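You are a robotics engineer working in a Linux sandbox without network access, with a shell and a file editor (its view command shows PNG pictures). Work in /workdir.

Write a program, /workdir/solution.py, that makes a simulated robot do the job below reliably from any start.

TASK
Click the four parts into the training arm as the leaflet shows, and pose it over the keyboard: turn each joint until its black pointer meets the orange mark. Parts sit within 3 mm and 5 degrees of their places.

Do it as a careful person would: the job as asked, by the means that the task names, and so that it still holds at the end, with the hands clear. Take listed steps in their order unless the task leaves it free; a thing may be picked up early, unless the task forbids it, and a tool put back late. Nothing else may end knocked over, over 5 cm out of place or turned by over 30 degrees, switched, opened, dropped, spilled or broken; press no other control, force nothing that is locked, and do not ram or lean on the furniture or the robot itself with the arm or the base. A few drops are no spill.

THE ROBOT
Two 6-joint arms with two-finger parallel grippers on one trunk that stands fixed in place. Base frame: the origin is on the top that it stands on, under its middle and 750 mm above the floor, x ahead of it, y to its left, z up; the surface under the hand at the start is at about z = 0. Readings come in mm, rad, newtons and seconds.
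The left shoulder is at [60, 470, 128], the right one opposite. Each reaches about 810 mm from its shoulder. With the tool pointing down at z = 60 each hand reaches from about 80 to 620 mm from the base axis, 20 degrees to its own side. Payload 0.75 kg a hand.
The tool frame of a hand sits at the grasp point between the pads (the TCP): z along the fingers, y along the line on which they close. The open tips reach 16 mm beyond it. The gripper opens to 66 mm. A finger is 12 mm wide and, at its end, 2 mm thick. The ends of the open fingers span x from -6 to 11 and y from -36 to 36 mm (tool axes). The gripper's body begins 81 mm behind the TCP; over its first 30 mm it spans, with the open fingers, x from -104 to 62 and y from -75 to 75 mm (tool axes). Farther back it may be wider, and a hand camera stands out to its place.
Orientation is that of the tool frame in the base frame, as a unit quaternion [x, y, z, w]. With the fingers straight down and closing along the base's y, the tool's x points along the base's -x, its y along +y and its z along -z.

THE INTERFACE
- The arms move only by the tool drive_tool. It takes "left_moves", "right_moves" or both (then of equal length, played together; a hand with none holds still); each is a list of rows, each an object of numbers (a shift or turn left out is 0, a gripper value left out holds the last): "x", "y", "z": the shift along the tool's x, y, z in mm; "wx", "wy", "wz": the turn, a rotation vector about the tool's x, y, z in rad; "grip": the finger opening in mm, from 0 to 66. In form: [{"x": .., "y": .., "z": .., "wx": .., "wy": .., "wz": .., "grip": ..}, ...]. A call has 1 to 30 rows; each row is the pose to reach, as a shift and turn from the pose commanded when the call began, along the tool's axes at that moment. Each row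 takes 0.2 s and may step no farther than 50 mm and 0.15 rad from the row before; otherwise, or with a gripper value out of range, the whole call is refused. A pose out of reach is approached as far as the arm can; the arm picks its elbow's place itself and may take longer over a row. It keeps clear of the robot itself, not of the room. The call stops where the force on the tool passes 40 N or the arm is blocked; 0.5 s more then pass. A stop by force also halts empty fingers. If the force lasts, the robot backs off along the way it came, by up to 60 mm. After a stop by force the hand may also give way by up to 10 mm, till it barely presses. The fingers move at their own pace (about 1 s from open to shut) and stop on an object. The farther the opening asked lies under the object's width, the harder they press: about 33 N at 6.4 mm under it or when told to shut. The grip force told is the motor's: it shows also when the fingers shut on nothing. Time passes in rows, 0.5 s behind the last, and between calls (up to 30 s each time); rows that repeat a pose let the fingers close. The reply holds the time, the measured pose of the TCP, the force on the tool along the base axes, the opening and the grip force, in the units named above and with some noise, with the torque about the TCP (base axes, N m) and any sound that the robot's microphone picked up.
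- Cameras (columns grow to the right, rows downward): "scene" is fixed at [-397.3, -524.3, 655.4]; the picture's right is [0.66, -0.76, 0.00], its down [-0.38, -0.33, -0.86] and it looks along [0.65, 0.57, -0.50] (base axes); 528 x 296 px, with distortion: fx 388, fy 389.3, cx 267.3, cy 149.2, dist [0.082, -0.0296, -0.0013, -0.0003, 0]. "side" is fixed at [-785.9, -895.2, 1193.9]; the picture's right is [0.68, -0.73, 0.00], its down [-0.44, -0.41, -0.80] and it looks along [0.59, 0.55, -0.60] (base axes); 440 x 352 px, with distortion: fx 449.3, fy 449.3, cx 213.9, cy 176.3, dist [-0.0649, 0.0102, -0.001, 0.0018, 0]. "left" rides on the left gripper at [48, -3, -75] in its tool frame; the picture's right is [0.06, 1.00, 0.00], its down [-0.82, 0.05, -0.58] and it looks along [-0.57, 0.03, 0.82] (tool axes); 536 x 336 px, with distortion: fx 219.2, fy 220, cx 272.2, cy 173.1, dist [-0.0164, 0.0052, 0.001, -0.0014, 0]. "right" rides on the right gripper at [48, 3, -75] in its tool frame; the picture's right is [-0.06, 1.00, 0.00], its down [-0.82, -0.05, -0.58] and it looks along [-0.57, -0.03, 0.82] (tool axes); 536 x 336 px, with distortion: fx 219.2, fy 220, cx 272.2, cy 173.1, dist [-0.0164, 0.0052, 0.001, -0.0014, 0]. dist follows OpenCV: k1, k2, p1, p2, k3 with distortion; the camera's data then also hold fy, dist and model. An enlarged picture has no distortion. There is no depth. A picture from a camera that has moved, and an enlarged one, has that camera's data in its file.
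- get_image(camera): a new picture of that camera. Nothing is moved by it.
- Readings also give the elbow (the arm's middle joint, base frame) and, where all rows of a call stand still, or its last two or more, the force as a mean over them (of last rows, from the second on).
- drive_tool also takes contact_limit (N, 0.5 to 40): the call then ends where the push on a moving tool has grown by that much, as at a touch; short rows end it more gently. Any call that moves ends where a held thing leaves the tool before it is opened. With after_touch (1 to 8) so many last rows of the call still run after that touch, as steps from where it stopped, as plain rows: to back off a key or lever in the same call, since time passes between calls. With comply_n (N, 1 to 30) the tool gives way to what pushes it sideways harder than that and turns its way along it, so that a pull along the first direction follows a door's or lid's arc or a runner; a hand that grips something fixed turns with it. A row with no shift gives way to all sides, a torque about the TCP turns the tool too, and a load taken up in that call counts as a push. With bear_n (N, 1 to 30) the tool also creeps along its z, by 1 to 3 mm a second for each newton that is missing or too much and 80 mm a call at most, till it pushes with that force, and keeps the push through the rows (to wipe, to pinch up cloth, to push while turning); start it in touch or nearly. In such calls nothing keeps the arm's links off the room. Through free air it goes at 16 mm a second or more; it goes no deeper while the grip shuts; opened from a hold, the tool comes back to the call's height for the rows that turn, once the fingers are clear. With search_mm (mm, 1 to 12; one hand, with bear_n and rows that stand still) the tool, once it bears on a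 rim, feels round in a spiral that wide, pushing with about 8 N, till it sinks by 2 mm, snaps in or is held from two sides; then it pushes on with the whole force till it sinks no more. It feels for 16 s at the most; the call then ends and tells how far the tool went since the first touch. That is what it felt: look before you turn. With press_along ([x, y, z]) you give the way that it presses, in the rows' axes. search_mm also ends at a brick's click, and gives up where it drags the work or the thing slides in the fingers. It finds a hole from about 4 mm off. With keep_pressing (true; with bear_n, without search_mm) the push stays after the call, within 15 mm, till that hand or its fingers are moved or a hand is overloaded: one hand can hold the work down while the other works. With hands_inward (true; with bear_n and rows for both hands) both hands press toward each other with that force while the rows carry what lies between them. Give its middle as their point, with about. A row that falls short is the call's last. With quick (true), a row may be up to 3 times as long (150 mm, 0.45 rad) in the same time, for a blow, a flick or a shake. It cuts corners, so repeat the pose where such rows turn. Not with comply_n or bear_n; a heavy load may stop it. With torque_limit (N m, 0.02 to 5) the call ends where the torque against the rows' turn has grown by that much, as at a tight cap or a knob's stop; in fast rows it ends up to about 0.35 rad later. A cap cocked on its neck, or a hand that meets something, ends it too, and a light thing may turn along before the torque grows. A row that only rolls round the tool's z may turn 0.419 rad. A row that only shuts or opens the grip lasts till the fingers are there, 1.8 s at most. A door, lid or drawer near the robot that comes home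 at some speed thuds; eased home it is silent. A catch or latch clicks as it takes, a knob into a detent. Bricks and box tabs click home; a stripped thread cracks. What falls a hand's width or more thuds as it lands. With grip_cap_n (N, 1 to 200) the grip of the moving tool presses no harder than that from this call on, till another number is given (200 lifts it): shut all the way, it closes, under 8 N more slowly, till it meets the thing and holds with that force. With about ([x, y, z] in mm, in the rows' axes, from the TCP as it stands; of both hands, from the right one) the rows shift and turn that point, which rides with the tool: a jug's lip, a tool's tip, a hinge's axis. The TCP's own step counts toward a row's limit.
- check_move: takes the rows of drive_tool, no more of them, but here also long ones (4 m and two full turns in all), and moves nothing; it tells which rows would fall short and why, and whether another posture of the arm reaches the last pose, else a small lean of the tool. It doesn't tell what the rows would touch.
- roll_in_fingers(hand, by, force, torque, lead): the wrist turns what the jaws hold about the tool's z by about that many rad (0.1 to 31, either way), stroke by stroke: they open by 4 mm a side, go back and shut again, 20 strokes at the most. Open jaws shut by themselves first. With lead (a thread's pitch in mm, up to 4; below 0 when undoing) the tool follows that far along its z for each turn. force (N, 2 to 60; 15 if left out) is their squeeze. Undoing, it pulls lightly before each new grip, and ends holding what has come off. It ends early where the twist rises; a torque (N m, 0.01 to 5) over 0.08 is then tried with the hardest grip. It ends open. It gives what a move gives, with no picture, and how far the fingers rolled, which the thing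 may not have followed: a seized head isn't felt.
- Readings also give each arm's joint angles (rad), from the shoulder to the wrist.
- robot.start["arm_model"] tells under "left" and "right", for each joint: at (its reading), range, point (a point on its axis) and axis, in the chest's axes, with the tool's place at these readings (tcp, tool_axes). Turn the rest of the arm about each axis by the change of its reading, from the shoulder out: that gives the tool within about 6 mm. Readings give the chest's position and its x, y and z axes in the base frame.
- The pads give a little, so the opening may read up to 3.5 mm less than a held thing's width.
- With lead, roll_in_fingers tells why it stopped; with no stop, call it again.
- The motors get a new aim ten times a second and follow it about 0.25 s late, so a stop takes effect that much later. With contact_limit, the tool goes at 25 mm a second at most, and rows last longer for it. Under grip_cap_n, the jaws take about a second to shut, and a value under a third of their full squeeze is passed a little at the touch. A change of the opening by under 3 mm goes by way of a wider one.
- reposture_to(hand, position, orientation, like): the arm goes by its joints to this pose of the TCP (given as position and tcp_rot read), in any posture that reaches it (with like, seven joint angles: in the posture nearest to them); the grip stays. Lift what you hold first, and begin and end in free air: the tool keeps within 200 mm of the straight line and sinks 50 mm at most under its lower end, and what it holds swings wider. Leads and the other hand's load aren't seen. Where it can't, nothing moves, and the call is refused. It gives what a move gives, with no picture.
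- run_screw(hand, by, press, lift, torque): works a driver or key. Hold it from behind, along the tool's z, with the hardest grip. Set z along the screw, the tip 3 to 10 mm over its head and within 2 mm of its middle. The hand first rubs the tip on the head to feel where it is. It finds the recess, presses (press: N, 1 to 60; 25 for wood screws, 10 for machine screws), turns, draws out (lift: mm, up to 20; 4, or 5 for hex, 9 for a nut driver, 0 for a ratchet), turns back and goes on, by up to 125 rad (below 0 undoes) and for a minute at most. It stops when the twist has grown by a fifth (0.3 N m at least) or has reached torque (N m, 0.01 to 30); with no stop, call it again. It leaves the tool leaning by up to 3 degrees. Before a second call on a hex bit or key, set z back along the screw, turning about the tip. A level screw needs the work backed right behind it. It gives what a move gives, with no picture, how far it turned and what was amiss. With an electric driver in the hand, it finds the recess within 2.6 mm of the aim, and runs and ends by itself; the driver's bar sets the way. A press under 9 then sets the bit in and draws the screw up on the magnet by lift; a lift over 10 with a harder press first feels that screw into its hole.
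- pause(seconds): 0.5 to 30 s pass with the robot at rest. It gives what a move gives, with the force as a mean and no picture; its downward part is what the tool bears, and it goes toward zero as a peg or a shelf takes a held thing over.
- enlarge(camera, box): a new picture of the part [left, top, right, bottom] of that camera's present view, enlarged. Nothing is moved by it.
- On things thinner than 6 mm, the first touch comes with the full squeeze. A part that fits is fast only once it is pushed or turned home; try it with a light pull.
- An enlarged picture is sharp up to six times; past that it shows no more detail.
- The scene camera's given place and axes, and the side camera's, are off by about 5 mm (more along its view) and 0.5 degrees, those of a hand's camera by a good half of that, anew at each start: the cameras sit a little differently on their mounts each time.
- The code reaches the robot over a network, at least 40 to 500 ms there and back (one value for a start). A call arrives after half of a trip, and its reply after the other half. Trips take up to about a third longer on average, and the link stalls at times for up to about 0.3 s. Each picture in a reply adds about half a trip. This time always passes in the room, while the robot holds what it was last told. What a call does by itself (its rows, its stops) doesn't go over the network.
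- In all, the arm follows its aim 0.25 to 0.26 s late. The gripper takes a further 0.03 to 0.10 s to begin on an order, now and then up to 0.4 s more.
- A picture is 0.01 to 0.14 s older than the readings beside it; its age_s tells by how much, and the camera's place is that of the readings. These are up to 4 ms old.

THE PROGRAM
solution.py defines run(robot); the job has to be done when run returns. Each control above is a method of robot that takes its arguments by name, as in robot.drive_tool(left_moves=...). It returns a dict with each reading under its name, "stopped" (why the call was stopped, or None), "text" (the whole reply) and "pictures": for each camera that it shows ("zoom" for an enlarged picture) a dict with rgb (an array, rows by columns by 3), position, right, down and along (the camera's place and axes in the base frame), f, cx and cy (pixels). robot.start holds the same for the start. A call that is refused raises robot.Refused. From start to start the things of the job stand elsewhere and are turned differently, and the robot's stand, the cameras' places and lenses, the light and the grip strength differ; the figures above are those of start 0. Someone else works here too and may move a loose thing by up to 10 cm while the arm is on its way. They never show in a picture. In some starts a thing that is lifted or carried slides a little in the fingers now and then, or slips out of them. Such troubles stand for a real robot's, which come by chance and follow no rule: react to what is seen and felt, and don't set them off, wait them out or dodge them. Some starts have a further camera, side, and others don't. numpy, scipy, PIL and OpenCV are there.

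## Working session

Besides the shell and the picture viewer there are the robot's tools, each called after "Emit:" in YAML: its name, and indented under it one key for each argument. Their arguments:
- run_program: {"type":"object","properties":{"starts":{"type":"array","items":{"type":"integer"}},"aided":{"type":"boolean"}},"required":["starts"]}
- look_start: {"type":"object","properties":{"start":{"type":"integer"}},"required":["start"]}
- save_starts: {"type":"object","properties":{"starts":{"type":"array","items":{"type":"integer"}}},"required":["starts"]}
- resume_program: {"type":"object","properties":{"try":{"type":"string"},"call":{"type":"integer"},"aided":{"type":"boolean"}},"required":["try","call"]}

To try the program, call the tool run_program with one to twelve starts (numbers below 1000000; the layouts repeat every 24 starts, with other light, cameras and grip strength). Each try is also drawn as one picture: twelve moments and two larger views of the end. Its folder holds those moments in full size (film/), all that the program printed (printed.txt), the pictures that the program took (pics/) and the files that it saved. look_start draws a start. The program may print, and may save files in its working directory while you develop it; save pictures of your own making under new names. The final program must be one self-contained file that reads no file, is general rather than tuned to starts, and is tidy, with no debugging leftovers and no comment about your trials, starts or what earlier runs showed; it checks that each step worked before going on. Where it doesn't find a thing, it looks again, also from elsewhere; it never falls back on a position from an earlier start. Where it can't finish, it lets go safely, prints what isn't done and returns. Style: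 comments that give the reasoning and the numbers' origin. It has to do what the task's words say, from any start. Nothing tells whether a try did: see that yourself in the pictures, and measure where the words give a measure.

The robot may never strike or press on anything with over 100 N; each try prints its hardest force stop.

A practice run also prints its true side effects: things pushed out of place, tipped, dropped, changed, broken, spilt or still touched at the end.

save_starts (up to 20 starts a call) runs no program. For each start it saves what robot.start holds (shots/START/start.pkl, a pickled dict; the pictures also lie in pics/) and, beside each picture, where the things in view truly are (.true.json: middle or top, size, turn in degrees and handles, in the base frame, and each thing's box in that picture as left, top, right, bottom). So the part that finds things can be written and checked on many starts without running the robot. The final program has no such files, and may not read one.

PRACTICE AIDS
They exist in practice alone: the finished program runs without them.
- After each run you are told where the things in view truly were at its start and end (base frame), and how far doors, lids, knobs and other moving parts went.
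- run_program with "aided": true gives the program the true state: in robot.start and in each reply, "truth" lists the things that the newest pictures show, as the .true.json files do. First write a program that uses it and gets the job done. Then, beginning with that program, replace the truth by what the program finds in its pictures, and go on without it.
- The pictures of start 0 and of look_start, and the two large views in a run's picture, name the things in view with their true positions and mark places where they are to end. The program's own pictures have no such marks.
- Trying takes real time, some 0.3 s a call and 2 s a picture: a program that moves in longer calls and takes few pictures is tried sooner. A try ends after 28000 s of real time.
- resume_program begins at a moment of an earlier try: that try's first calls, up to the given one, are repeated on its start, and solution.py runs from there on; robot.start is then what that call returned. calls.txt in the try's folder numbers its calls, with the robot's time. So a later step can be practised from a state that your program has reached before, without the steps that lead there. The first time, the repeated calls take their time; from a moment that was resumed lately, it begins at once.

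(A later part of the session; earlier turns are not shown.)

```bash
cd /workdir; cat src/60_bench.py
```

```text
# ---------------------------------------------------------------------------------------------
# The bench: finding out where everything is, with the working hand's camera.
# ---------------------------------------------------------------------------------------------

# What a calibration solves for, and how far each may be off: the height (mm) and lean (rad) of the
# arm's root, five joints' offsets, the camera on its mount, the plate's x, y and heading (degrees).
CALIBRATION = np.r_[3, .006, .006, [.035] * 5, [3] * 3, [.004] * 3, 300, 300, 30]
# The share of a part's outline that has to show. The black battery mirrors the desk and shows as
# little as .45; an outline laid 8 mm or more beside a part finds under .3.
FOUND = .36
ARM_NAMES = ("turret", "upper link", "fore link", "end piece")


def viewpoint(point, distance, azimuth, tilt, upside_down):
    """The tool's pose for seeing a point 14 degrees off the tool's z, clear of the fingertips."""
    tool = pointing(point, azimuth + 180, 14 + tilt) if upside_down else pointing(point, azimuth, 14 - tilt)
    return tool @ shift(*-apply(shift(48, 0, -75) @ turn("y", -14), (0, 0, distance)))


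class Bench:
    def __init__(self, robot):
        self.left, self.right = Hand(robot, "left"), Hand(robot, "right")
        self.hand, self.other = self.left, self.right
        self.parts = kit()
        self.plate = self.angles = self.marks = self.rack = None
        self.end = None         # the end piece's pose, as last seen from close by
        self.overview = []

    def seat(self, part):
        return (self.end if part.on_end else self.plate) @ part.seat

    def placed(self):
        """The parts that aren't in the hand, each with its pose."""
        return [(part, self.seat(part) if part.seated else part.pose) for part in self.parts
                if part is not self.hand.part and (part.seated or not part.lost)]

    def things(self):
        """Shapes and pose of all that has been seen, by name."""
        things = {part.name: (part.shapes, pose) for part, pose in self.placed()}
        things.update(zip(ARM_NAMES, zip(LINKS, link_frames(self.plate, self.angles)[:3] + (self.end,))))
        things["plate"] = PLATE_BODY, self.plate
        if self.rack is not None:
            things["rack"] = RACK, self.rack
        return things

    def solids(self, but=None, clutter=False):
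        """What the arm keeps clear of. The clutter is a layer over the desk as high as a loose part
        may stand, for one can be moved at any time; at first it covers the folded training arm."""
        solids = self.other.bulk()
        if self.angles is None:
            solids += furniture_solids(shift(170, 160)) + furniture_solids(shift(170, 260))
        else:
            solids += furniture_solids(self.plate) + training_arm_solids(self.plate, self.angles)
            for name, (shapes, pose) in self.things().items():
                if name not in ARM_NAMES + ("plate", but):
                    solids += solids_of(name, shapes, pose)
        if clutter:
            height = 270 if self.angles is None else 110 if self.rack is None else 55
            solids.append(Solid("clutter", np.eye(4), (30, -200, 0), (430, 380, height)))
        return solids

    def go(self, goal, grip=None):
        if not self.hand.go(goal, self.solids(clutter=True), grip):
            raise Stuck("there is no free way for the hand")

    def change_to(self, hand):
        """Work on with this hand; the one that has worked so far waits at its own side."""
        if hand is not self.hand:
            self.go(pointing((170, 400 if self.hand is self.left else -400, 300), 0))
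            self.hand, self.other = self.other, self.hand

    def look(self, point, distance, zoom, tilt, unlike=(), azimuths=range(0, 360, 15)):
        """A picture of a point, at about this tilt from straight down, with nothing in the way and
        from another side than the pictures `unlike`."""
        hand, solids = self.hand, self.solids(clutter=True)
        options = list(product((distance, 1.25 * distance), azimuths, tilt + np.array([0, -10, 10, -20]), (0, 1)))
        poses = np.array([viewpoint(point, *option) for option in options])
        far, _, tilts, _ = np.array(options).T
        eyes = (poses @ hand.mount)[:, :3, 3]
        cost = far / distance * 6 + np.abs(tilts - tilt) / 8
        cost += norm((inverse(poses, hand.shoulder) - hand.joints) * JOINT_REACH, axis=1) / 500
        for picture in unlike:
            before = picture.camera[:3, 3] - point
            cost += 8 * ramp((eyes - point) @ before / far / norm(before), .5, 1) ** 2
        round_it = point + lathe((12, 0))[::9]
        rays = round_it + np.linspace(.05, .9, 30)[:, None, None, None] * (eyes[:, None] - round_it)
        blocked = [(solid.distance(rays) < 0).any(axis=0) for solid in solids[:-1] if solid.distance(point) > 0
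                   and solid.name != "desk"]
        cost += 12 * np.any(blocked, axis=0).mean(axis=1)
        able = hand.room(poses, solids, 66) > 22
        for k in np.flatnonzero(able)[np.argsort(cost[able])][:6]:
            if hand.go(poses[k], solids, 66):
                return hand.picture(point, zoom)
        raise Stuck("the camera can't get a view")

    def refine(self, pictures, name, shapes, pose, pivot, spread, reaches=(16, 8, 4, 2, 2)):
        """A thing's pose fitted to the pictures, and the share of its outline that was found.
        `spread` is how far it may be off, in mm and degrees about the frame `pivot`."""
        others = [(unsought(others), at) for other, (others, at) in self.things().items() if other != name]

        def moved(x):
            return pivot @ screw(x) @ inv(pivot) @ pose

        x, share = fit(lambda x: [(picture, picture.facing([(shapes, moved(x))] + others)) for picture in pictures],
                       np.zeros(6), np.r_[spread[:3], np.radians(spread[3:])], reaches)
        return moved(x), share

    # ----- the robot's own errors, and the training arm -----

    def adopt(self, x):
        """Take over the numbers of a calibration, and the training arm's angles if they follow."""
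        hand = self.hand
        hand.shoulder = hand.told_shoulder @ screw([0, 0, x[0], x[1], x[2], 0])
        hand.offsets, hand.mount = np.r_[0, x[3:8]], hand.told_mount @ screw(x[8:14])
        plate = shift(*x[14:16]) @ turn("z", x[16])
        if hand is self.left:
            self.plate = plate
        else:       # the left hand's measures stand, so the right arm's root is moved to agree with them
            hand.shoulder = self.plate @ inv(plate) @ hand.shoulder
        if len(x) > 17:
            self.set_angles(x[17:])

    def set_angles(self, angles):
        self.angles, self.end = np.array(angles, float), link_frames(self.plate, angles)[3]

    @contextmanager
    def supposing(self, angles):
        """For a while, take the training arm to have these angles."""
        known = self.angles, self.end
        self.set_angles(angles)
        try:
            yield
        finally:
            self.angles, self.end = known

    def calibrate(self, pictures, x):
        """The hand's readings are off by up to 25 mm, nearly all of it from steady offsets of the
        joints. The plate and the hand's own fingers, seen from many sides, give these."""
        pictures = [copy(picture) for picture in pictures]
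        for picture in pictures:
            picture.riders = [(finger_shapes(picture.opening, "black"), np.eye(4))]

        def scene(x):
            self.adopt(x)
            things = [(PLATE, self.plate)] + (list(self.things().values()) if len(x) > 17 else [])
            return [(picture, picture.facing(things)) for picture in pictures]

        x, share = fit(scene, x, np.r_[CALIBRATION, [5] * 4][:len(x)], (16, 8, 4, 2, 2), np.r_[np.zeros(14), x[14:]])
        self.adopt(x)
        return x, share

    def find_plate(self):
        """From high above the training arm: pictures of its white plate, and a first calibration."""
        corners = PLATE[0].points
        guess = shift(200, 200) if self.plate is None else self.plate
        pictures, sightings, aim = [], [], apply(guess, (0, 0, PLATE_TOP))
        free = np.eye(17)[np.r_[:8, 14:17]]     # the sightings are too rough to tell about the camera's mount

        def misses(x):
            self.adopt(x @ free)
            return np.concatenate([(picture.project(apply(inv(picture.camera) @ self.plate, corners)) - pixels).ravel() / 3
                                   for picture, pixels in sightings] + [x[:8] / CALIBRATION[:8]])

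        for _ in range(12):
            pictures.append(self.look(aim, 420, 1.3, 30, pictures[-4:]))
            cells, white, count = desk_map(pictures[-1:], [], PLATE_TOP, lambda rgb: likeness(rgb, "white"))
            white = ramp(white / np.percentile(white[count > 0], 99), .3, .55)
            plate, merit = find_slab(cells, (white - .4) * count * (cells[..., 1] > -50), (75, 75), range(-30, 31, 3))
            # The white links hide part of the plate; under .3 of merit they have misled the search.
            if merit > .3 and (not sightings or norm(apply(plate, (0, 0, PLATE_TOP)) - aim) < 90):
                aim = apply(plate, (0, 0, PLATE_TOP))
                sightings.append((pictures[-1], pictures[-1].project(apply(inv(pictures[-1].camera) @ plate, corners))))
            if len(sightings) >= 2 and len(pictures) >= 4:
                x = least_squares(misses, np.r_[np.zeros(8), aim[:2], 0], x_scale=free @ CALIBRATION, loss="soft_l1").x
                x, share = self.calibrate(pictures, x @ free)
                if share > .65:         # .8 when it is right; a fit that has caught on wrong edges gives .5
                    self.hand.spare, self.hand.gains = 0., self.white_balance(pictures)
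                    return pictures, x
                self.adopt(np.r_[np.zeros(14), guess[:2, 3], heading(guess)])
        raise Stuck("the training arm's plate isn't to be seen")

    def white_balance(self, pictures):
        """The gains that give the plate the slightly warm white for which `likeness` is made."""
        spots = apply(self.plate, list(product(range(-70, 71, 5), range(-70, 71, 5), [PLATE_TOP])))
        rgb = np.hstack([picture.sample(picture.project(apply(inv(picture.camera), [spots]))) for picture in pictures])[0]
        rgb = rgb[likeness(rgb, "white") > .4]
        white = np.median(rgb[rgb.max(axis=1) <= max(252, np.percentile(rgb.max(axis=1), 10))], axis=0)    # not burnt out
        return self.hand.gains * [1.03, 1, .94] * white[1] / white

    def rough_angles(self, pictures):
        """To 7.5 degrees, the angles at which balls round the purple bodies take in the most purple
        pixels for their size: first without the end piece, then with it for the best 300."""
        balls = [(0, (0, 0, 34), 36), (1, (0, 0, 0), 28), (2, (0, 0, 0), 28), (3, (0, 0, 0), 28),
                 (3, (54, 0, 0), 19), (3, (84, 0, 0), 19)]

        def ranked(options, balls):
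            links = np.array([link_frames(self.plate, angles) for angles in options])
            merit = np.zeros(len(options))
            for picture in pictures:
                pixels = 5 * np.argwhere(likeness(picture.rgb[::5, ::5], "purple") > .5)[:, ::-1]
                rays = np.c_[(pixels - picture.centre) / picture.f, np.ones(len(pixels))]
                rays /= norm(rays, axis=1, keepdims=True)
                taken = False
                for link, point, radius in balls:
                    at = apply(inv(picture.camera), links[:, link, :3] @ np.r_[point, 1])
                    squared = np.sum(at ** 2, axis=1)
                    taken = taken | (squared[:, None] - (at @ rays.T) ** 2 < radius ** 2)
                    merit -= .2 * np.pi * (radius * picture.f / 5) ** 2 / squared / (len(rays) + 30)
                merit += taken.sum(axis=1) / (len(rays) + 30)
            return [options[k] for k in np.argsort(-merit)]

        steps = [np.arange(low, high + 1, 7.5) for low, high in SCALES]
        options = ranked(list(product(*steps[:3], [0])), balls[:4])[:300]
        return ranked([angles[:3] + (wrist,) for angles in options for wrist in steps[3]], balls)[0]

    def fit_angles(self, pictures, angles):
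        """The training arm's angles from a guess; True if the pictures bear them out."""
        def scene(angles):
            self.set_angles(angles)
            things = [(shapes if name in ARM_NAMES[1:] else unsought(shapes), pose)
                      for name, (shapes, pose) in self.things().items()]
            return [(picture, picture.facing(things)) for picture in pictures]

        before = self.angles, self.end
        angles, share = fit(scene, angles, [4] * 4, (24, 16, 8, 4, 2, 2))
        self.set_angles(angles)
        if share < .45:         # the dials hide a third of the purple outline; a wrong pose finds under .4
            self.angles, self.end = before
        return share >= .45

    def read_mark(self, joint, pictures):
        """The angle at which a joint's pointer would lie on the middle of the orange mark, or None.
        The pointer is on the link's back end; a drum has a dial on each face."""
        degrees = np.arange(SCALES[joint][0] - 12, SCALES[joint][1] + 12.1)
        links = [link_frames(self.plate, np.where(np.arange(4) == joint, d, self.angles))[joint] for d in degrees]
        pointer = list(product((-18, -20.5), (-16.2, 16.2), [0]) if joint else product((-41, -43.5), [0], [PLATE_TOP + .2]))
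        points = np.array([apply(link, pointer) for link in links])
        orange = shown = 0
        for picture in pictures:
            eye = apply(inv(links[0]), picture.camera[:3, 3])
            square_on = (eye[1 if joint else 2] / norm(eye)) ** 4
            like, shows = picture.colour_at(points, "orange", self.things().values())
            orange, shown = orange + square_on * like.sum(axis=1), shown + square_on * shows.sum(axis=1)
        orange /= np.maximum(shown, .3)
        orange = np.maximum(orange - .3, 0) * (np.abs(degrees - degrees[orange.argmax()]) < 20)
        if np.count_nonzero(orange) < 9:
            return None
        mark = orange @ degrees / orange.sum()
        return 15. * round(mark / 15) if abs(mark - 15 * round(mark / 15)) < 3.5 else mark       # on a tick

    def dial_view(self, joint, unlike):
        """A close picture of a joint's dial."""
        link = link_frames(self.plate, self.angles)[joint]
        if joint == 0:
            return self.look(apply(link, (-25, 0, PLATE_TOP)), 260, 2, 40, unlike)
        sides = [self.angles[0] + side + off for side in (-90, 90) for off in range(-45, 46, 15)]
        return self.look(link[:3, 3], 210, 2.2, 55, unlike, sides)

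    def get_bearings(self):
        """Calibrate, get the right arm out of the way, and read the training arm's angles and marks."""
        self.left.line(shift(z=max(320 - self.left.pose[2, 3], 0)) @ self.left.pose, grip=66)
        pictures, x = self.find_plate()
        most = len(pictures) + 4
        while not self.fit_angles(pictures, self.rough_angles(pictures)):
            if len(pictures) == most:
                raise Stuck("the training arm's pose can't be made out")
            pictures.append(self.look(apply(self.plate, (0, 0, 100)), 380, 1.3, 40, pictures))
            x, _ = self.calibrate(pictures, x)
        x, _ = self.calibrate(pictures, np.r_[x, self.angles])
        if self.right.pose[1, 3] > -300:
            self.hand, self.other = self.right, self.left
            self.change_to(self.left)
        close = []
        for tilt in (25, 45, 30, 50):
            close.append(self.look(apply(self.plate, (-10, 0, PLATE_TOP)), 290, 2, tilt, close))
        x, _ = self.calibrate(pictures + close, x)
        for attempt in range(3):
            close += [self.dial_view(joint, close[-1:]) for joint in range(4)]
            x, share = self.calibrate(pictures + close, x)
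            self.marks = [self.read_mark(joint, close) for joint in range(4)]
            if share > .7 and None not in self.marks:
                self.marks = np.array(self.marks)
                return
        raise Stuck("the training arm's pose or its marks can't be made out")

    def calibrate_right(self, part):
        """The right hand only fetches a part that the left can't reach. It is calibrated by what
        the left has measured: the plate, the rack and that part."""
        pictures, x = self.find_plate()
        for point in list(apply(self.rack, [(-60, 0, 17), (40, 0, 17)])) + [apply(part.pose, part.middle)] * 3:
            pictures.append(self.look(point, 260, 1.5, 35, pictures[-2:]))
            with self.supposing(self.angles):
                x, _ = self.calibrate(pictures, np.r_[x[:17], self.angles])

    def see_arm(self):
        """Measure the training arm's angles anew; search for them if they aren't near the last ones."""
        pictures, middle = [], apply(link_frames(self.plate, self.angles)[2], (100, 0, 0))
        for attempt in range(3):
            for tilt in (50, 40):
                pictures.append(self.look(middle, 270, 1.6, tilt, pictures))
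            if self.fit_angles(pictures, self.angles) or self.fit_angles(pictures, self.rough_angles(pictures)):
                return
        raise Stuck("the training arm's pose can't be made out")

    # ----- the rack and the loose parts -----

    def hiders(self, but=None):
        return [([Shape(block(-solid.half - 2, solid.half + 2))], solid.pose) for solid in self.solids(but)
                if solid.name not in ("desk", "rack", "plate")]

    def survey(self):
        """Pictures of all the free desk round the plate, and from them the rack's pose."""
        earlier, self.overview = self.overview, []
        for k, (x, y) in enumerate(((150, 90), (150, -100), (130, -260), (-50, -270), (-70, -130), (-40, 110))):
            self.overview.append(self.look(apply(self.plate, (x, y, 0)), 380, 1.5, 25, self.overview[-1:] + earlier[k:k + 1]))
        cells, grey, count = desk_map(self.overview, self.hiders(), 17, lambda rgb: likeness(rgb, "plain"))
        rack, _ = find_slab(cells, (grey - .5) * (count > 0), (125, 35), range(-90, 90, 3))
        tube = [(100, 0, z) for z in range(45, 80, 5)]
        rack = max((rack, rack @ turn("z", 180)), key=lambda pose: sum(
            picture.colour_at(apply(pose, tube), "plain")[0].sum() +
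            3 * picture.colour_at(apply(pose @ shift(z=25), tube), "yellow")[0].sum() for picture in self.overview))
        rack, share = self.refine(self.overview, "rack", RACK, rack, rack, (4, 4, .1, .1, .1, 3), (8, 4, 2))
        if share > .5:
            self.rack = rack

    def likely_places(self, part):
        """Spots of the survey that stand out from their surroundings as the part would, best first."""
        places, hiders = [], self.hiders(part.name)
        for height in {round(apply(rest, part.middle)[2] / 15) * 15 + 5 for rest in part.rests}:
            cells, signs, count = desk_map(self.overview, hiders, height, part.signs)
            seen = np.float32(count > 0)
            near, round_it = (cv2.GaussianBlur(signs * seen, (0, 0), mm / CELL) /
                              (cv2.GaussianBlur(seen, (0, 0), mm / CELL) + .15) for mm in (8, 25))
            merit = (near - round_it) * np.minimum(count, 2) / 2
            peaks = (merit == cv2.dilate(merit, np.ones((15, 15)))) & (merit > .03)
            places += zip(merit[peaks], cells[peaks])
        places = [place for _, place in sorted(places, key=lambda pair: -pair[0])]
        return [place for k, place in enumerate(places) if all(norm((place - p)[:2]) > 30 for p in places[:k])][:4]

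    def fit_part(self, part, pictures, pose, spread):
        """Like refine; an outline doesn't count unless the part's bright colour is where it belongs."""
        pose, share = self.refine(pictures, part.name, part.shapes, pose, shift(*apply(pose, part.middle)), spread)
        bright = [shape.points.mean(axis=0) + (x, 0, 0) for shape in part.shapes if shape.colour == part.colour
                  for x in (-5, 0, 5)]
        seen = max(picture.colour_at(apply(pose, bright), part.colour)[0].max() for picture in pictures)
        return pose, share if seen > .4 else share / 2

    def identify(self, part, place):
        """Look for the part at a place from close by; True if it is there."""
        pictures = []
        for tilt in (35, 50):
            pictures.append(self.look(place, 180, 2.6, tilt, pictures))
        # It may stand on the desk, in a pocket of the rack or on it, in a socket of the plate or on it.
        shifts = np.array(list(product(np.arange(-30, 31, 1.5), np.arange(-30, 31, 1.5), (0, 7, 14, 17, 26))))
        under = shifts + place * [1, 1, 0] - [0, 0, 1]
        bases = [solid for solid in self.solids() if solid.name in ("desk", "rack", "plate")]
        shifts = shifts[np.any([solid.distance(under) < 0 for solid in bases], axis=0)]
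        fits = []
        for rest in part.rests:
            poses = [shift(*place[:2]) @ turn("z", yaw) @ rest for yaw in range(0, 360, 12)]
            tilt = 1 if rest[2, 2] > .9 else 4
            resting = match(pictures, part.shapes, poses, part.middle, shifts)
            pose, share = self.fit_part(part, pictures, resting, (4, 4, 2, tilt, tilt, 8))
            # Seen from one side, a box fits in two lies; the wrong one has to float or sink for that.
            afloat = abs(apply(pose, part.middle)[2] - apply(resting, part.middle)[2])
            fits.append((share - .04 * max(afloat - 1.5, 0), pose, share, tilt))
        _, pose, share, tilt = max(fits, key=lambda found: found[0])
        if share < FOUND:
            return False
        # A low view shows the foot, whose turn counts for the lamp; three starts cover a quarter turn.
        pictures.append(self.look(apply(pose, part.middle), 150, 3.5, 60, pictures))
        pose, share = max((self.fit_part(part, pictures, pose @ turn("z", spin), (2, 2, 2, tilt, tilt, 10))
                           for spin in (0, 30, -30)), key=lambda pair: pair[1])
        if share > FOUND:
            part.pose, part.lost = pose, False
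        return share > FOUND

    def find(self, part):
        """Look for a lost part where it last was, or under that; then survey anew and follow the hints."""
        if part.pose is not None:
            place, standing = apply(part.pose, part.middle), apply(part.rests[0], part.middle)
            if self.identify(part, np.r_[place[:2], min(place[2], standing[2] + PLATE_TOP)]):
                return
        for attempt in range(3):
            if attempt or part.pose is not None or not self.overview:
                self.survey()
            if self.rack is not None and any(self.identify(part, place) for place in self.likely_places(part)):
                return
        raise Stuck("the %s isn't to be found" % part.name)
```

```bash
cd /workdir; head -c 29000 src/70_job.py
```

```text
# ---------------------------------------------------------------------------------------------
# The job.
# ---------------------------------------------------------------------------------------------

SPARE = 12.             # mm by which the fingers open wider than what they take
ON_MARK = np.array([1.5, 1.5, 2, 2])    # degrees; a mark is some 20 wide, and the short links' angles are seen to 1

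# Grips on the end piece, in its frame, with the width there. Across the fork on the wrist's axis,
# the hand leads the first three joints. It turns the wrist from the side, by top and bottom.
AXIS_GRIPS = [(turn("y", lean) @ turn("z", flip) @ shift(-TIP[0]), 42.)
              for lean in range(0, 360, 10) for flip in (0, 180)]
SIDE_GRIPS = [(shift(x) @ turn("z", side * slant) @ turn("x", side * 90) @ turn("z", flip), width)
              for x, width in ((68, 21.), (34, 24.)) for side in (1, -1) for slant in (-30, -15, 0, 15, 22, 30, 40)
              for flip in (0, 180)]


def lean_of(tools):
    """Degrees between the fingers and straight down."""
    return np.degrees(np.arccos(np.clip(-tools[..., 2, 2], -1, 1)))


class Job(Bench):

    # ----- joints -----

    def grip_cost(self, grip, width, way):
        """How tight it gets for the hand if it comes in to this grip and leads the arm this way."""
        tools = [link_frames(self.plate, angles)[3] @ grip for angles in way]
        room = self.hand.room([tool @ shift(z=-back) for tool in tools[::len(tools) - 1] for back in (25, 50)] + tools,
                              furniture_solids(self.plate)[:1], width + SPARE).min()
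        for k in (0, len(way) // 2, -1):
            if room > 1:
                with self.supposing(way[k]):
                    room = min(room, self.hand.room([tools[k] @ shift(z=-back) for back in (0, 25, 50)], self.solids(),
                                                    width + SPARE).min())
        return 10 / room + lean_of(np.array(tools)).mean() / 40 if room > 1 else np.inf

    def swing(self, grips, goal):
        """Take hold of the end piece, lead it till the arm has these angles, and see how it stands."""
        hand = self.hand
        way = np.linspace(self.angles, goal, int(np.abs(goal - self.angles).max() / 4) + 2)
        costs = [self.grip_cost(grip, width, way) + 10 / (20 + grip[0, 3]) * 20 for grip, width in grips]
        if min(costs) == np.inf:
            raise Stuck("there is no room to take hold of the training arm")
        grip, width = grips[np.argmin(costs)]
        tool = self.end @ grip
        self.go(tool @ shift(z=-50), width + SPARE)
        hand.settle(tool @ shift(z=-40))
        try:
            hand.settle(tool)
            hand.fingers(0)
            if abs(hand.opening - width + 1.5) > 3:
                raise Stuck("the fingers missed the training arm")
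            # Along the closing fingers the arm has given way to the hand; across them it hasn't.
            off = unscrew(inv(tool) @ hand.pose) * [1, 0, 1, 0, 1, 0]
            tools = [link_frames(self.plate, angles)[3] @ grip @ screw(off) for angles in way[1:]]
            hand.drive(inverse(tools, hand.shoulder))
            self.set_angles(goal)
            hand.settle(tools[-1], .8, 3, 6)
        finally:
            hand.fingers(width + SPARE)
            hand.line(hand.pose @ shift(z=-55), 10)
            self.see_arm()

    def turn_to_mark(self, last):
        """Bring the joints up to this one to their marks."""
        trouble, due = "the %s doesn't come to its mark" % JOINTS[last], np.arange(4) <= last
        for _ in range(6):
            wrong = due & (np.abs(self.angles - self.marks) > ON_MARK)
            if not wrong.any():
                return
            goal = np.where(due, self.marks, self.angles)
            if wrong[:3].any():
                goal[3] = self.angles[3]
                if last == 1:       # the elbow gives way as the shoulder leans, or the wrist would meet the desk
                    goal[2] = np.clip(self.angles[1] + self.angles[2] - goal[1], *SCALES[2])
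            try:
                self.swing(AXIS_GRIPS if wrong[:3].any() else SIDE_GRIPS, goal)
            except Stuck as mishap:
                trouble = str(mishap)
                self.free_hand()
                self.see_arm()
        raise Stuck(trouble)

    # ----- choosing grasps -----

    def grasp_costs(self, part, pose, spare=SPARE, most_lean=65, hand=None):
        """What each of the part's grasps costs where it lies like this: little if the hand stands
        upright with room round it. The hand comes straight down, so the fingers close level."""
        tools, solids = pose @ part.grasps, [solid for solid in self.solids(part.name) if solid.name != "arm"]
        able = (lean_of(tools) < most_lean) & (np.abs(tools[:, 2, 1]) < .15)
        room = np.where(able, 100., 0)
        for z, width in product((0, 15, 35, 60, 90), set(part.widths)):
            these = (room > 1.5) & (part.widths == width)
            if these.any():
                room[these] = np.minimum(room[these], (hand or self.hand).room(shift(z=z) @ tools[these], solids, width + spare))
        return np.where(room > 1.5, 6 / np.maximum(room, 1) + (lean_of(tools) / 35) ** 2, np.inf)

    def effort(self, part, angles):
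        """The cost of the easiest grasp where the part lies, if the training arm had these angles."""
        with self.supposing(angles):
            return self.grasp_costs(part, part.pose).min()

    def covered(self, part):
        """Whether posing the training arm will make the part much harder to take than it is now."""
        return self.effort(part, self.marks) > self.effort(part, self.angles) + 1

    def seat_costs(self, part):
        """For each turn that leaves the part the same, what each grasp costs at its seat. At the end
        piece the camera has to be on the side of the tip, or the fork and the drum hide the socket."""
        costs = []
        for spin in part.turns:
            cost = self.grasp_costs(part, self.seat(part) @ spin, 8, part.most_lean)
            costs.append(cost + 4 * (1 - (part.seat @ spin @ part.grasps)[:, 0, 0]) * part.on_end)
        return np.array(costs)

    def stages(self, part):
        """Poses to set the part down in, at the four places on the desk that this hand and the left
        one can reach from the most sides, now and once the training arm is posed."""
        solids = [solid for solid in self.solids(part.name) + training_arm_solids(self.plate, self.marks)
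                  if solid.name not in ("desk", "arm")]

        def openness(spot):
            tools = [pointing(spot + [0, 0, 32], yaw, lean) for yaw in range(0, 360, 45) for lean in (-45, 0, 45)]
            return min(np.clip(hand.room(tools, solids, 40), 0, 30).sum() for hand in {self.hand, self.left})

        spots = []
        grid = apply(self.plate, list(product(range(-100, 221, 30), range(-300, 200, 30), [0])))
        for spot in sorted(grid, key=openness, reverse=True):
            if len(spots) < 4 and all(norm(spot - other) > 55 for other in spots):
                spots.append(spot)
        rests = [rest for rest in part.rests[:2] if apply(rest, part.points)[:, 2].min() < 1]
        if part.pose[2, 2] < .2:       # as it lies now; a round part may have rolled to any turn
            rests.append(part.resting(frame(part.pose[:3, :3])))
        return [shift(*spot) @ turn("z", yaw) @ rest for spot in spots for rest in rests for yaw in range(0, 360, 30)]

    def plan(self, part, aside):
        """The grasp to take now, and the pose in which to set the part down for a new grasp; None
        for that if it can go straight to its seat and isn't only to be set `aside`."""
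        here = self.grasp_costs(part, part.pose) + part.doubts
        direct = onward = np.inf * (here + 1) if aside else self.seat_costs(part).min(axis=0)
        if (here + direct).min() < 9:
            return np.argmin(here + direct), None
        stages = self.stages(part)
        costs = np.array([self.grasp_costs(part, stage) for stage in stages])
        if aside:       # upright if it can be, and so that the left hand can take it again
            via = costs + [[self.grasp_costs(part, stage, hand=self.left).min() + 4 * (stage[2, 2] < .9)] for stage in stages]
            onward = via.min(axis=0)
        else:
            for _ in range(3):      # each round allows one more setting down, at a cost of 4
                via = costs + 4 + (costs + onward).min(axis=1, keepdims=True)
                onward = np.minimum(direct, via.min(axis=0))
        k = np.argmin(here + onward)
        if here[k] + onward[k] == np.inf:
            part.lost = True        # a new look may show it a little differently
            raise Stuck("there is no room to take the %s" % part.name)
        return k, None if onward[k] == direct[k] else stages[np.argmin(via[:, k])]

    # ----- carrying -----

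    def over(self, tool, opening=None):
        """The lowest pose straight over this one at which the hand and its load are out of the
        clutter and of whatever they reach into here."""
        solids, joints = self.solids(clutter=True), inverse(tool, self.hand.shoulder)
        solids = solids[-1:] + [solid for solid in solids if self.hand.gaps(joints, [solid], opening)[0] < 1]
        poses = [shift(z=z) @ tool for z in range(35, 100, 10)]
        return poses[np.argmax(np.minimum(self.hand.room(poses, solids, opening), 8))]

    def rise(self):
        self.hand.line(self.over(self.hand.pose), 6)

    def pick(self, part, k):
        """Take the part with its grasp k; False if it isn't where it was seen any more."""
        hand, opening = self.hand, part.widths[k] + SPARE
        above = self.over(part.pose @ part.grasps[k], opening)
        self.go(above, opening)
        hand.settle(above, 3, tries=2)
        middle = apply(part.pose, part.middle)
        pose, share = self.refine([hand.picture(middle, 2.5)], part.name, part.shapes, part.pose, shift(*middle),
                                  (3, 3, .3, .3, .3, 1))
        if share < FOUND or norm(apply(pose, part.middle) - middle) > 5:
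            return False
        tool = pose @ part.grasps[k]
        hand.settle(shift(z=22) @ tool, 2, 6, 3)
        for height in (10, 0):
            hand.lower(TIP, apply(tool, TIP) + [0, 0, height], 1.)
        hand.fingers(0)
        if abs(hand.opening - part.widths[k] + 1.3) > 2.5:
            hand.fingers(opening)
            self.rise()
            return False
        hold = inv(hand.pose) @ pose
        hand.part, hand.hold = part, shift(y=-(hold @ part.grasps[k])[1, 3]) @ hold     # the fingers centre it
        hand.width, part.pose = hand.opening, pose
        self.rise()
        self.check_hold()
        return True

    def check_hold(self):
        """See how the part sits in the fingers. One picture tells depth only to about 3 mm, so that
        is kept unless the part fits better after a slide or a swing between the pads, or as well
        after a longer slide."""
        hand = self.hand
        if hand.opening < hand.width - 4:
            raise Stuck("the %s has slipped out of the fingers" % hand.part.name)
        picture = hand.picture(apply(hand.pose @ hand.hold, hand.part.middle), 2.5)
        picture.riders = picture.riders[:1]
        (kept, share), (slid, better) = (
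            self.refine([picture], hand.part.name, hand.part.shapes, hand.pose @ hand.hold, hand.pose @ shift(z=10), spread)
            for spread in ((1, 1, .3, 1, 1, 1), (5, 1, 5, 1, 8, 1)))
        way = norm(apply(slid, hand.part.middle) - apply(kept, hand.part.middle))
        hand.hold = inv(hand.pose) @ (slid if better > share + (.1 if way < 3.5 else -.05) else kept)

    def release(self):
        hand = self.hand
        hand.part.pose, hand.part = hand.pose @ hand.hold, None
        hand.fingers(hand.width + 10)
        self.rise()

    def put(self, pose):
        """Set the held part down."""
        hand, part = self.hand, self.hand.part
        self.go(self.over(pose @ inv(hand.hold)))
        self.check_hold()
        hand.settle(shift(z=15) @ pose @ inv(hand.hold), 2, 6)
        lowest = part.skin[np.argmin(apply(hand.pose @ hand.hold, part.skin)[:, 2])]
        floor = apply(pose, part.skin)[:, 2].min()
        hand.lower(apply(hand.hold, lowest), np.r_[apply(pose, lowest)[:2], floor], 1., 2)
        self.release()

    # ----- clicking in -----

    def press_in(self, part, spin):
        """Into a socket of the plate, which stands fast: the hand may feel for it and push."""
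        hand = self.hand
        seat = self.seat(part) @ spin
        self.go(self.over(shift(z=part.depth) @ seat @ inv(hand.hold)))
        for _ in range(3):
            self.check_hold()
            hand.settle(shift(z=part.depth + 12) @ seat @ inv(hand.hold), 2, 6)
            hand.lower(hand.hold[:3, 3], seat[:3, 3] + [0, 0, part.depth + 1.5], .8, 2)
            snaps = hand.snaps
            hand.drive([hand.joints] * 3, bear_n=15, search_mm=5, press_along=(-hand.pose[2, :3]).tolist())
            part.clicked = hand.snaps > snaps
            if part.clicked:
                return self.release()
            self.rise()
        raise Stuck("the %s doesn't click in" % part.name)

    def see_end(self, pictures, spread):
        self.end, share = self.refine(pictures, "end piece", END_PIECE, self.end, self.end @ shift(60), spread,
                                      (24, 16, 8, 4, 2, 2))
        if share < .5:
            raise Stuck("the end piece can't be made out")

    def watch_end(self):
        """The end piece gives way to a touch: see where it is now."""
        self.see_end([self.hand.picture(apply(self.end, (66, 0, END_TOP)), 2.5)], (.3, 1, 3, .3, .6, .6))

    def drop_in(self, part, spin):
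        """Into a socket of the end piece. A push would move the arm, so the part is aimed by sight
        and let go once it has entered."""
        hand, pictures = self.hand, []
        above = self.seat(part) @ shift(z=part.depth + 35) @ spin @ inv(hand.hold)
        aside = shift(*self.end[:3, :3] @ (-30, -8, 15)) @ above        # a second view tells the height
        if hand.go(aside, self.solids(clutter=True)):
            pictures.append(hand.picture(apply(self.end, (66, 0, END_TOP)), 2.5))
        self.go(above)
        pictures.append(hand.picture(apply(self.end, (66, 0, END_TOP)), 2.5))
        self.see_end(pictures, (3, 3, 3, .3, 1.7, .6))
        self.check_hold()
        for _ in range(4):
            mouth = self.seat(part) @ shift(z=part.depth) @ spin
            hand.settle(mouth @ shift(z=14) @ inv(hand.hold), 2, 6)
            for height, within in ((7, 1.), (3, .6), (1, .4)):
                hand.lower(hand.hold[:3, 3], apply(self.seat(part), (0, 0, part.depth + height)), within, 1.)
                self.watch_end()
            for height in (-1.5,) if part.depth < 20 else (-4, -12, -30, -52):
                hand.lower(hand.hold[:3, 3], apply(self.seat(part), (0, 0, part.depth + height)), 1., 1.)
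                self.watch_end()
            miss = apply(inv(self.seat(part) @ shift(z=part.depth)), apply(hand.pose, hand.hold[:3, 3]))
            log("   miss", np.round(miss, 2).tolist())
            if np.abs(miss[:2]).max() < .6 or miss[2] < -4:
                return self.release()
            self.rise()
            self.check_hold()
        raise Stuck("the %s doesn't find its socket" % part.name)

    def inspect(self, part):
        """From two sides: how far the part stands proud of its seat, or None if it isn't in it.
        If it is caught askew at the socket, part.pose says how; if it is gone, where it may be."""
        pictures, part.seated = [], True
        for tilt in (55, 45):
            pictures.append(self.look(apply(self.seat(part), (0, 0, part.depth + 5)), 170, 2.4, tilt, pictures))
        if part.on_end:
            self.see_end(pictures, (3, 3, 4, .3, 2, .6))
        seat, part.seated = self.seat(part), False
        mouth = seat @ shift(z=part.depth)
        poses = [mouth @ turn("z", towards) @ turn("y", tilt) @ turn("z", -towards)
                 for tilt in (0, 12, 25, 40) for towards in range(0, 360, 30 if tilt else 360)]
        shifts = np.array(list(product(np.arange(-9, 10, 1.5), np.arange(-9, 10, 1.5), np.linspace(-part.depth, 0, 11))))
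        pose, share = self.fit_part(part, pictures, seat, (1.5, 1.5, 3, 2, 2, 1))
        if share < .6:
            askew = match(pictures, part.shapes, poses, part.middle, shifts)
            pose, share = max((pose, share), self.fit_part(part, pictures, askew, (2, 2, 3, 5, 5, 1)), key=lambda pair: pair[1])
        off = inv(seat) @ pose
        part.seated = share > .5 and norm(off[:2, 3]) < 1.5 and off[2, 2] > np.cos(np.radians(4)) and off[2, 3] < part.depth / 2
        part.pose, part.lost = pose, share <= .5
        return off[2, 3] if part.seated else None

    def press_home(self, part, proud):
        """With the shut fingertips on its top, a millimetre at a time till it snaps."""
        hand, snaps = self.hand, self.hand.snaps
        top = apply(self.seat(part), part.top)
        tool = pointing(top, heading(self.end) + 180) @ shift(*-TIP)
        self.go(shift(z=proud + 35) @ tool, 0)
        self.watch_end()
        top = apply(self.seat(part), part.top)
        hand.settle(shift(z=proud + 14) @ tool, 2, 6)
        for height in np.r_[proud + 6, np.arange(proud + 1, -5, -1)]:
            hand.lower(TIP, top + [0, 0, height], 1., 1.)
            if hand.snaps > snaps:
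                part.clicked = True
                break
        self.rise()

    def bring(self, part, aside=False):
        """Take the part from where it lies, and into its socket or to a better lie."""
        k, stage = self.plan(part, aside)
        spin = part.turns[np.argmin(self.seat_costs(part)[:, k])]
        part.seated = part.clicked = False
        try:
            if not self.pick(part, k):
                part.lost = True
            elif stage is not None:
                self.put(stage)
                part.lost = True
            else:
                (self.drop_in if part.on_end else self.press_in)(part, spin)
        except Stuck:
            alike = Rotation.from_matrix(part.grasps[:, :3, :3] @ part.grasps[k, :3, :3].T).magnitude() < np.radians(22)
            part.doubts[alike] += 1
            raise

    def get_at(self, part):
        """The left hand has no room at the part. If the posed training arm is in the way, it is
        swung aside for a while; otherwise the right hand fetches the part."""
        for turret in (45, 60, 90):
            goal = np.r_[turret, self.angles[1:]]
            if part.on_end and self.effort(part, goal) < 4:
                return self.swing(AXIS_GRIPS, goal)
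        self.change_to(self.right)
        if self.right.spare:
            self.calibrate_right(part)
        if self.identify(part, apply(part.pose, part.middle)):
            self.bring(part, aside=True)
        part.lost = True

    def free_hand(self):
        """After a mishap: put back what is still held, and get the hand up into free air."""
        hand = self.hand
        hand.note(hand.robot.pause(seconds=.5))
        if hand.part:
            hand.part.lost = True
            if hand.opening > hand.width - 4:
                self.rise()
                return self.put(hand.part.pose)
            hand.part.pose, hand.part = hand.pose @ hand.hold, None
        if hand.gaps(hand.joints, self.solids(clutter=True))[0] < 8:
            self.rise()

    def persist(self, step, part):
        """Repeat a step till it finds its work done. Whatever happens to the part on the way, the
        next round goes on from where it then is."""
        trouble = "the %s doesn't get to its place" % part.name
        for _ in range(14):
            try:
                self.change_to(self.left)
                if step(part):
                    return
            except Stuck as mishap:
                trouble = str(mishap)
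                with suppress(Stuck):
                    self.free_hand()
                if self.hand.part:
                    break
        raise Stuck(trouble)

    def uncover(self, part):
        """A part that would lie under the posed training arm is set aside first."""
        if part.lost:
            self.find(part)
        if not self.covered(part):
            return True
        self.bring(part, aside=True)

    def click_in(self, part):
        """One step toward the part's seat; True once it has snapped in and is seen to sit there."""
        if apart(self.seat(part), part.pose)[0] < part.depth + 25:
            proud = self.inspect(part)
            if proud is not None and part.clicked and proud < 2:
                return True
            if proud is not None and part.on_end:
                return self.press_home(part, proud)
        if part.lost:
            self.find(part)
        if self.effort(part, self.angles) == np.inf:
            self.get_at(part)
        elif not part.on_end:
            self.bring(part)
        elif self.uncover(part):
            self.turn_to_mark(3)
            self.bring(part)
```

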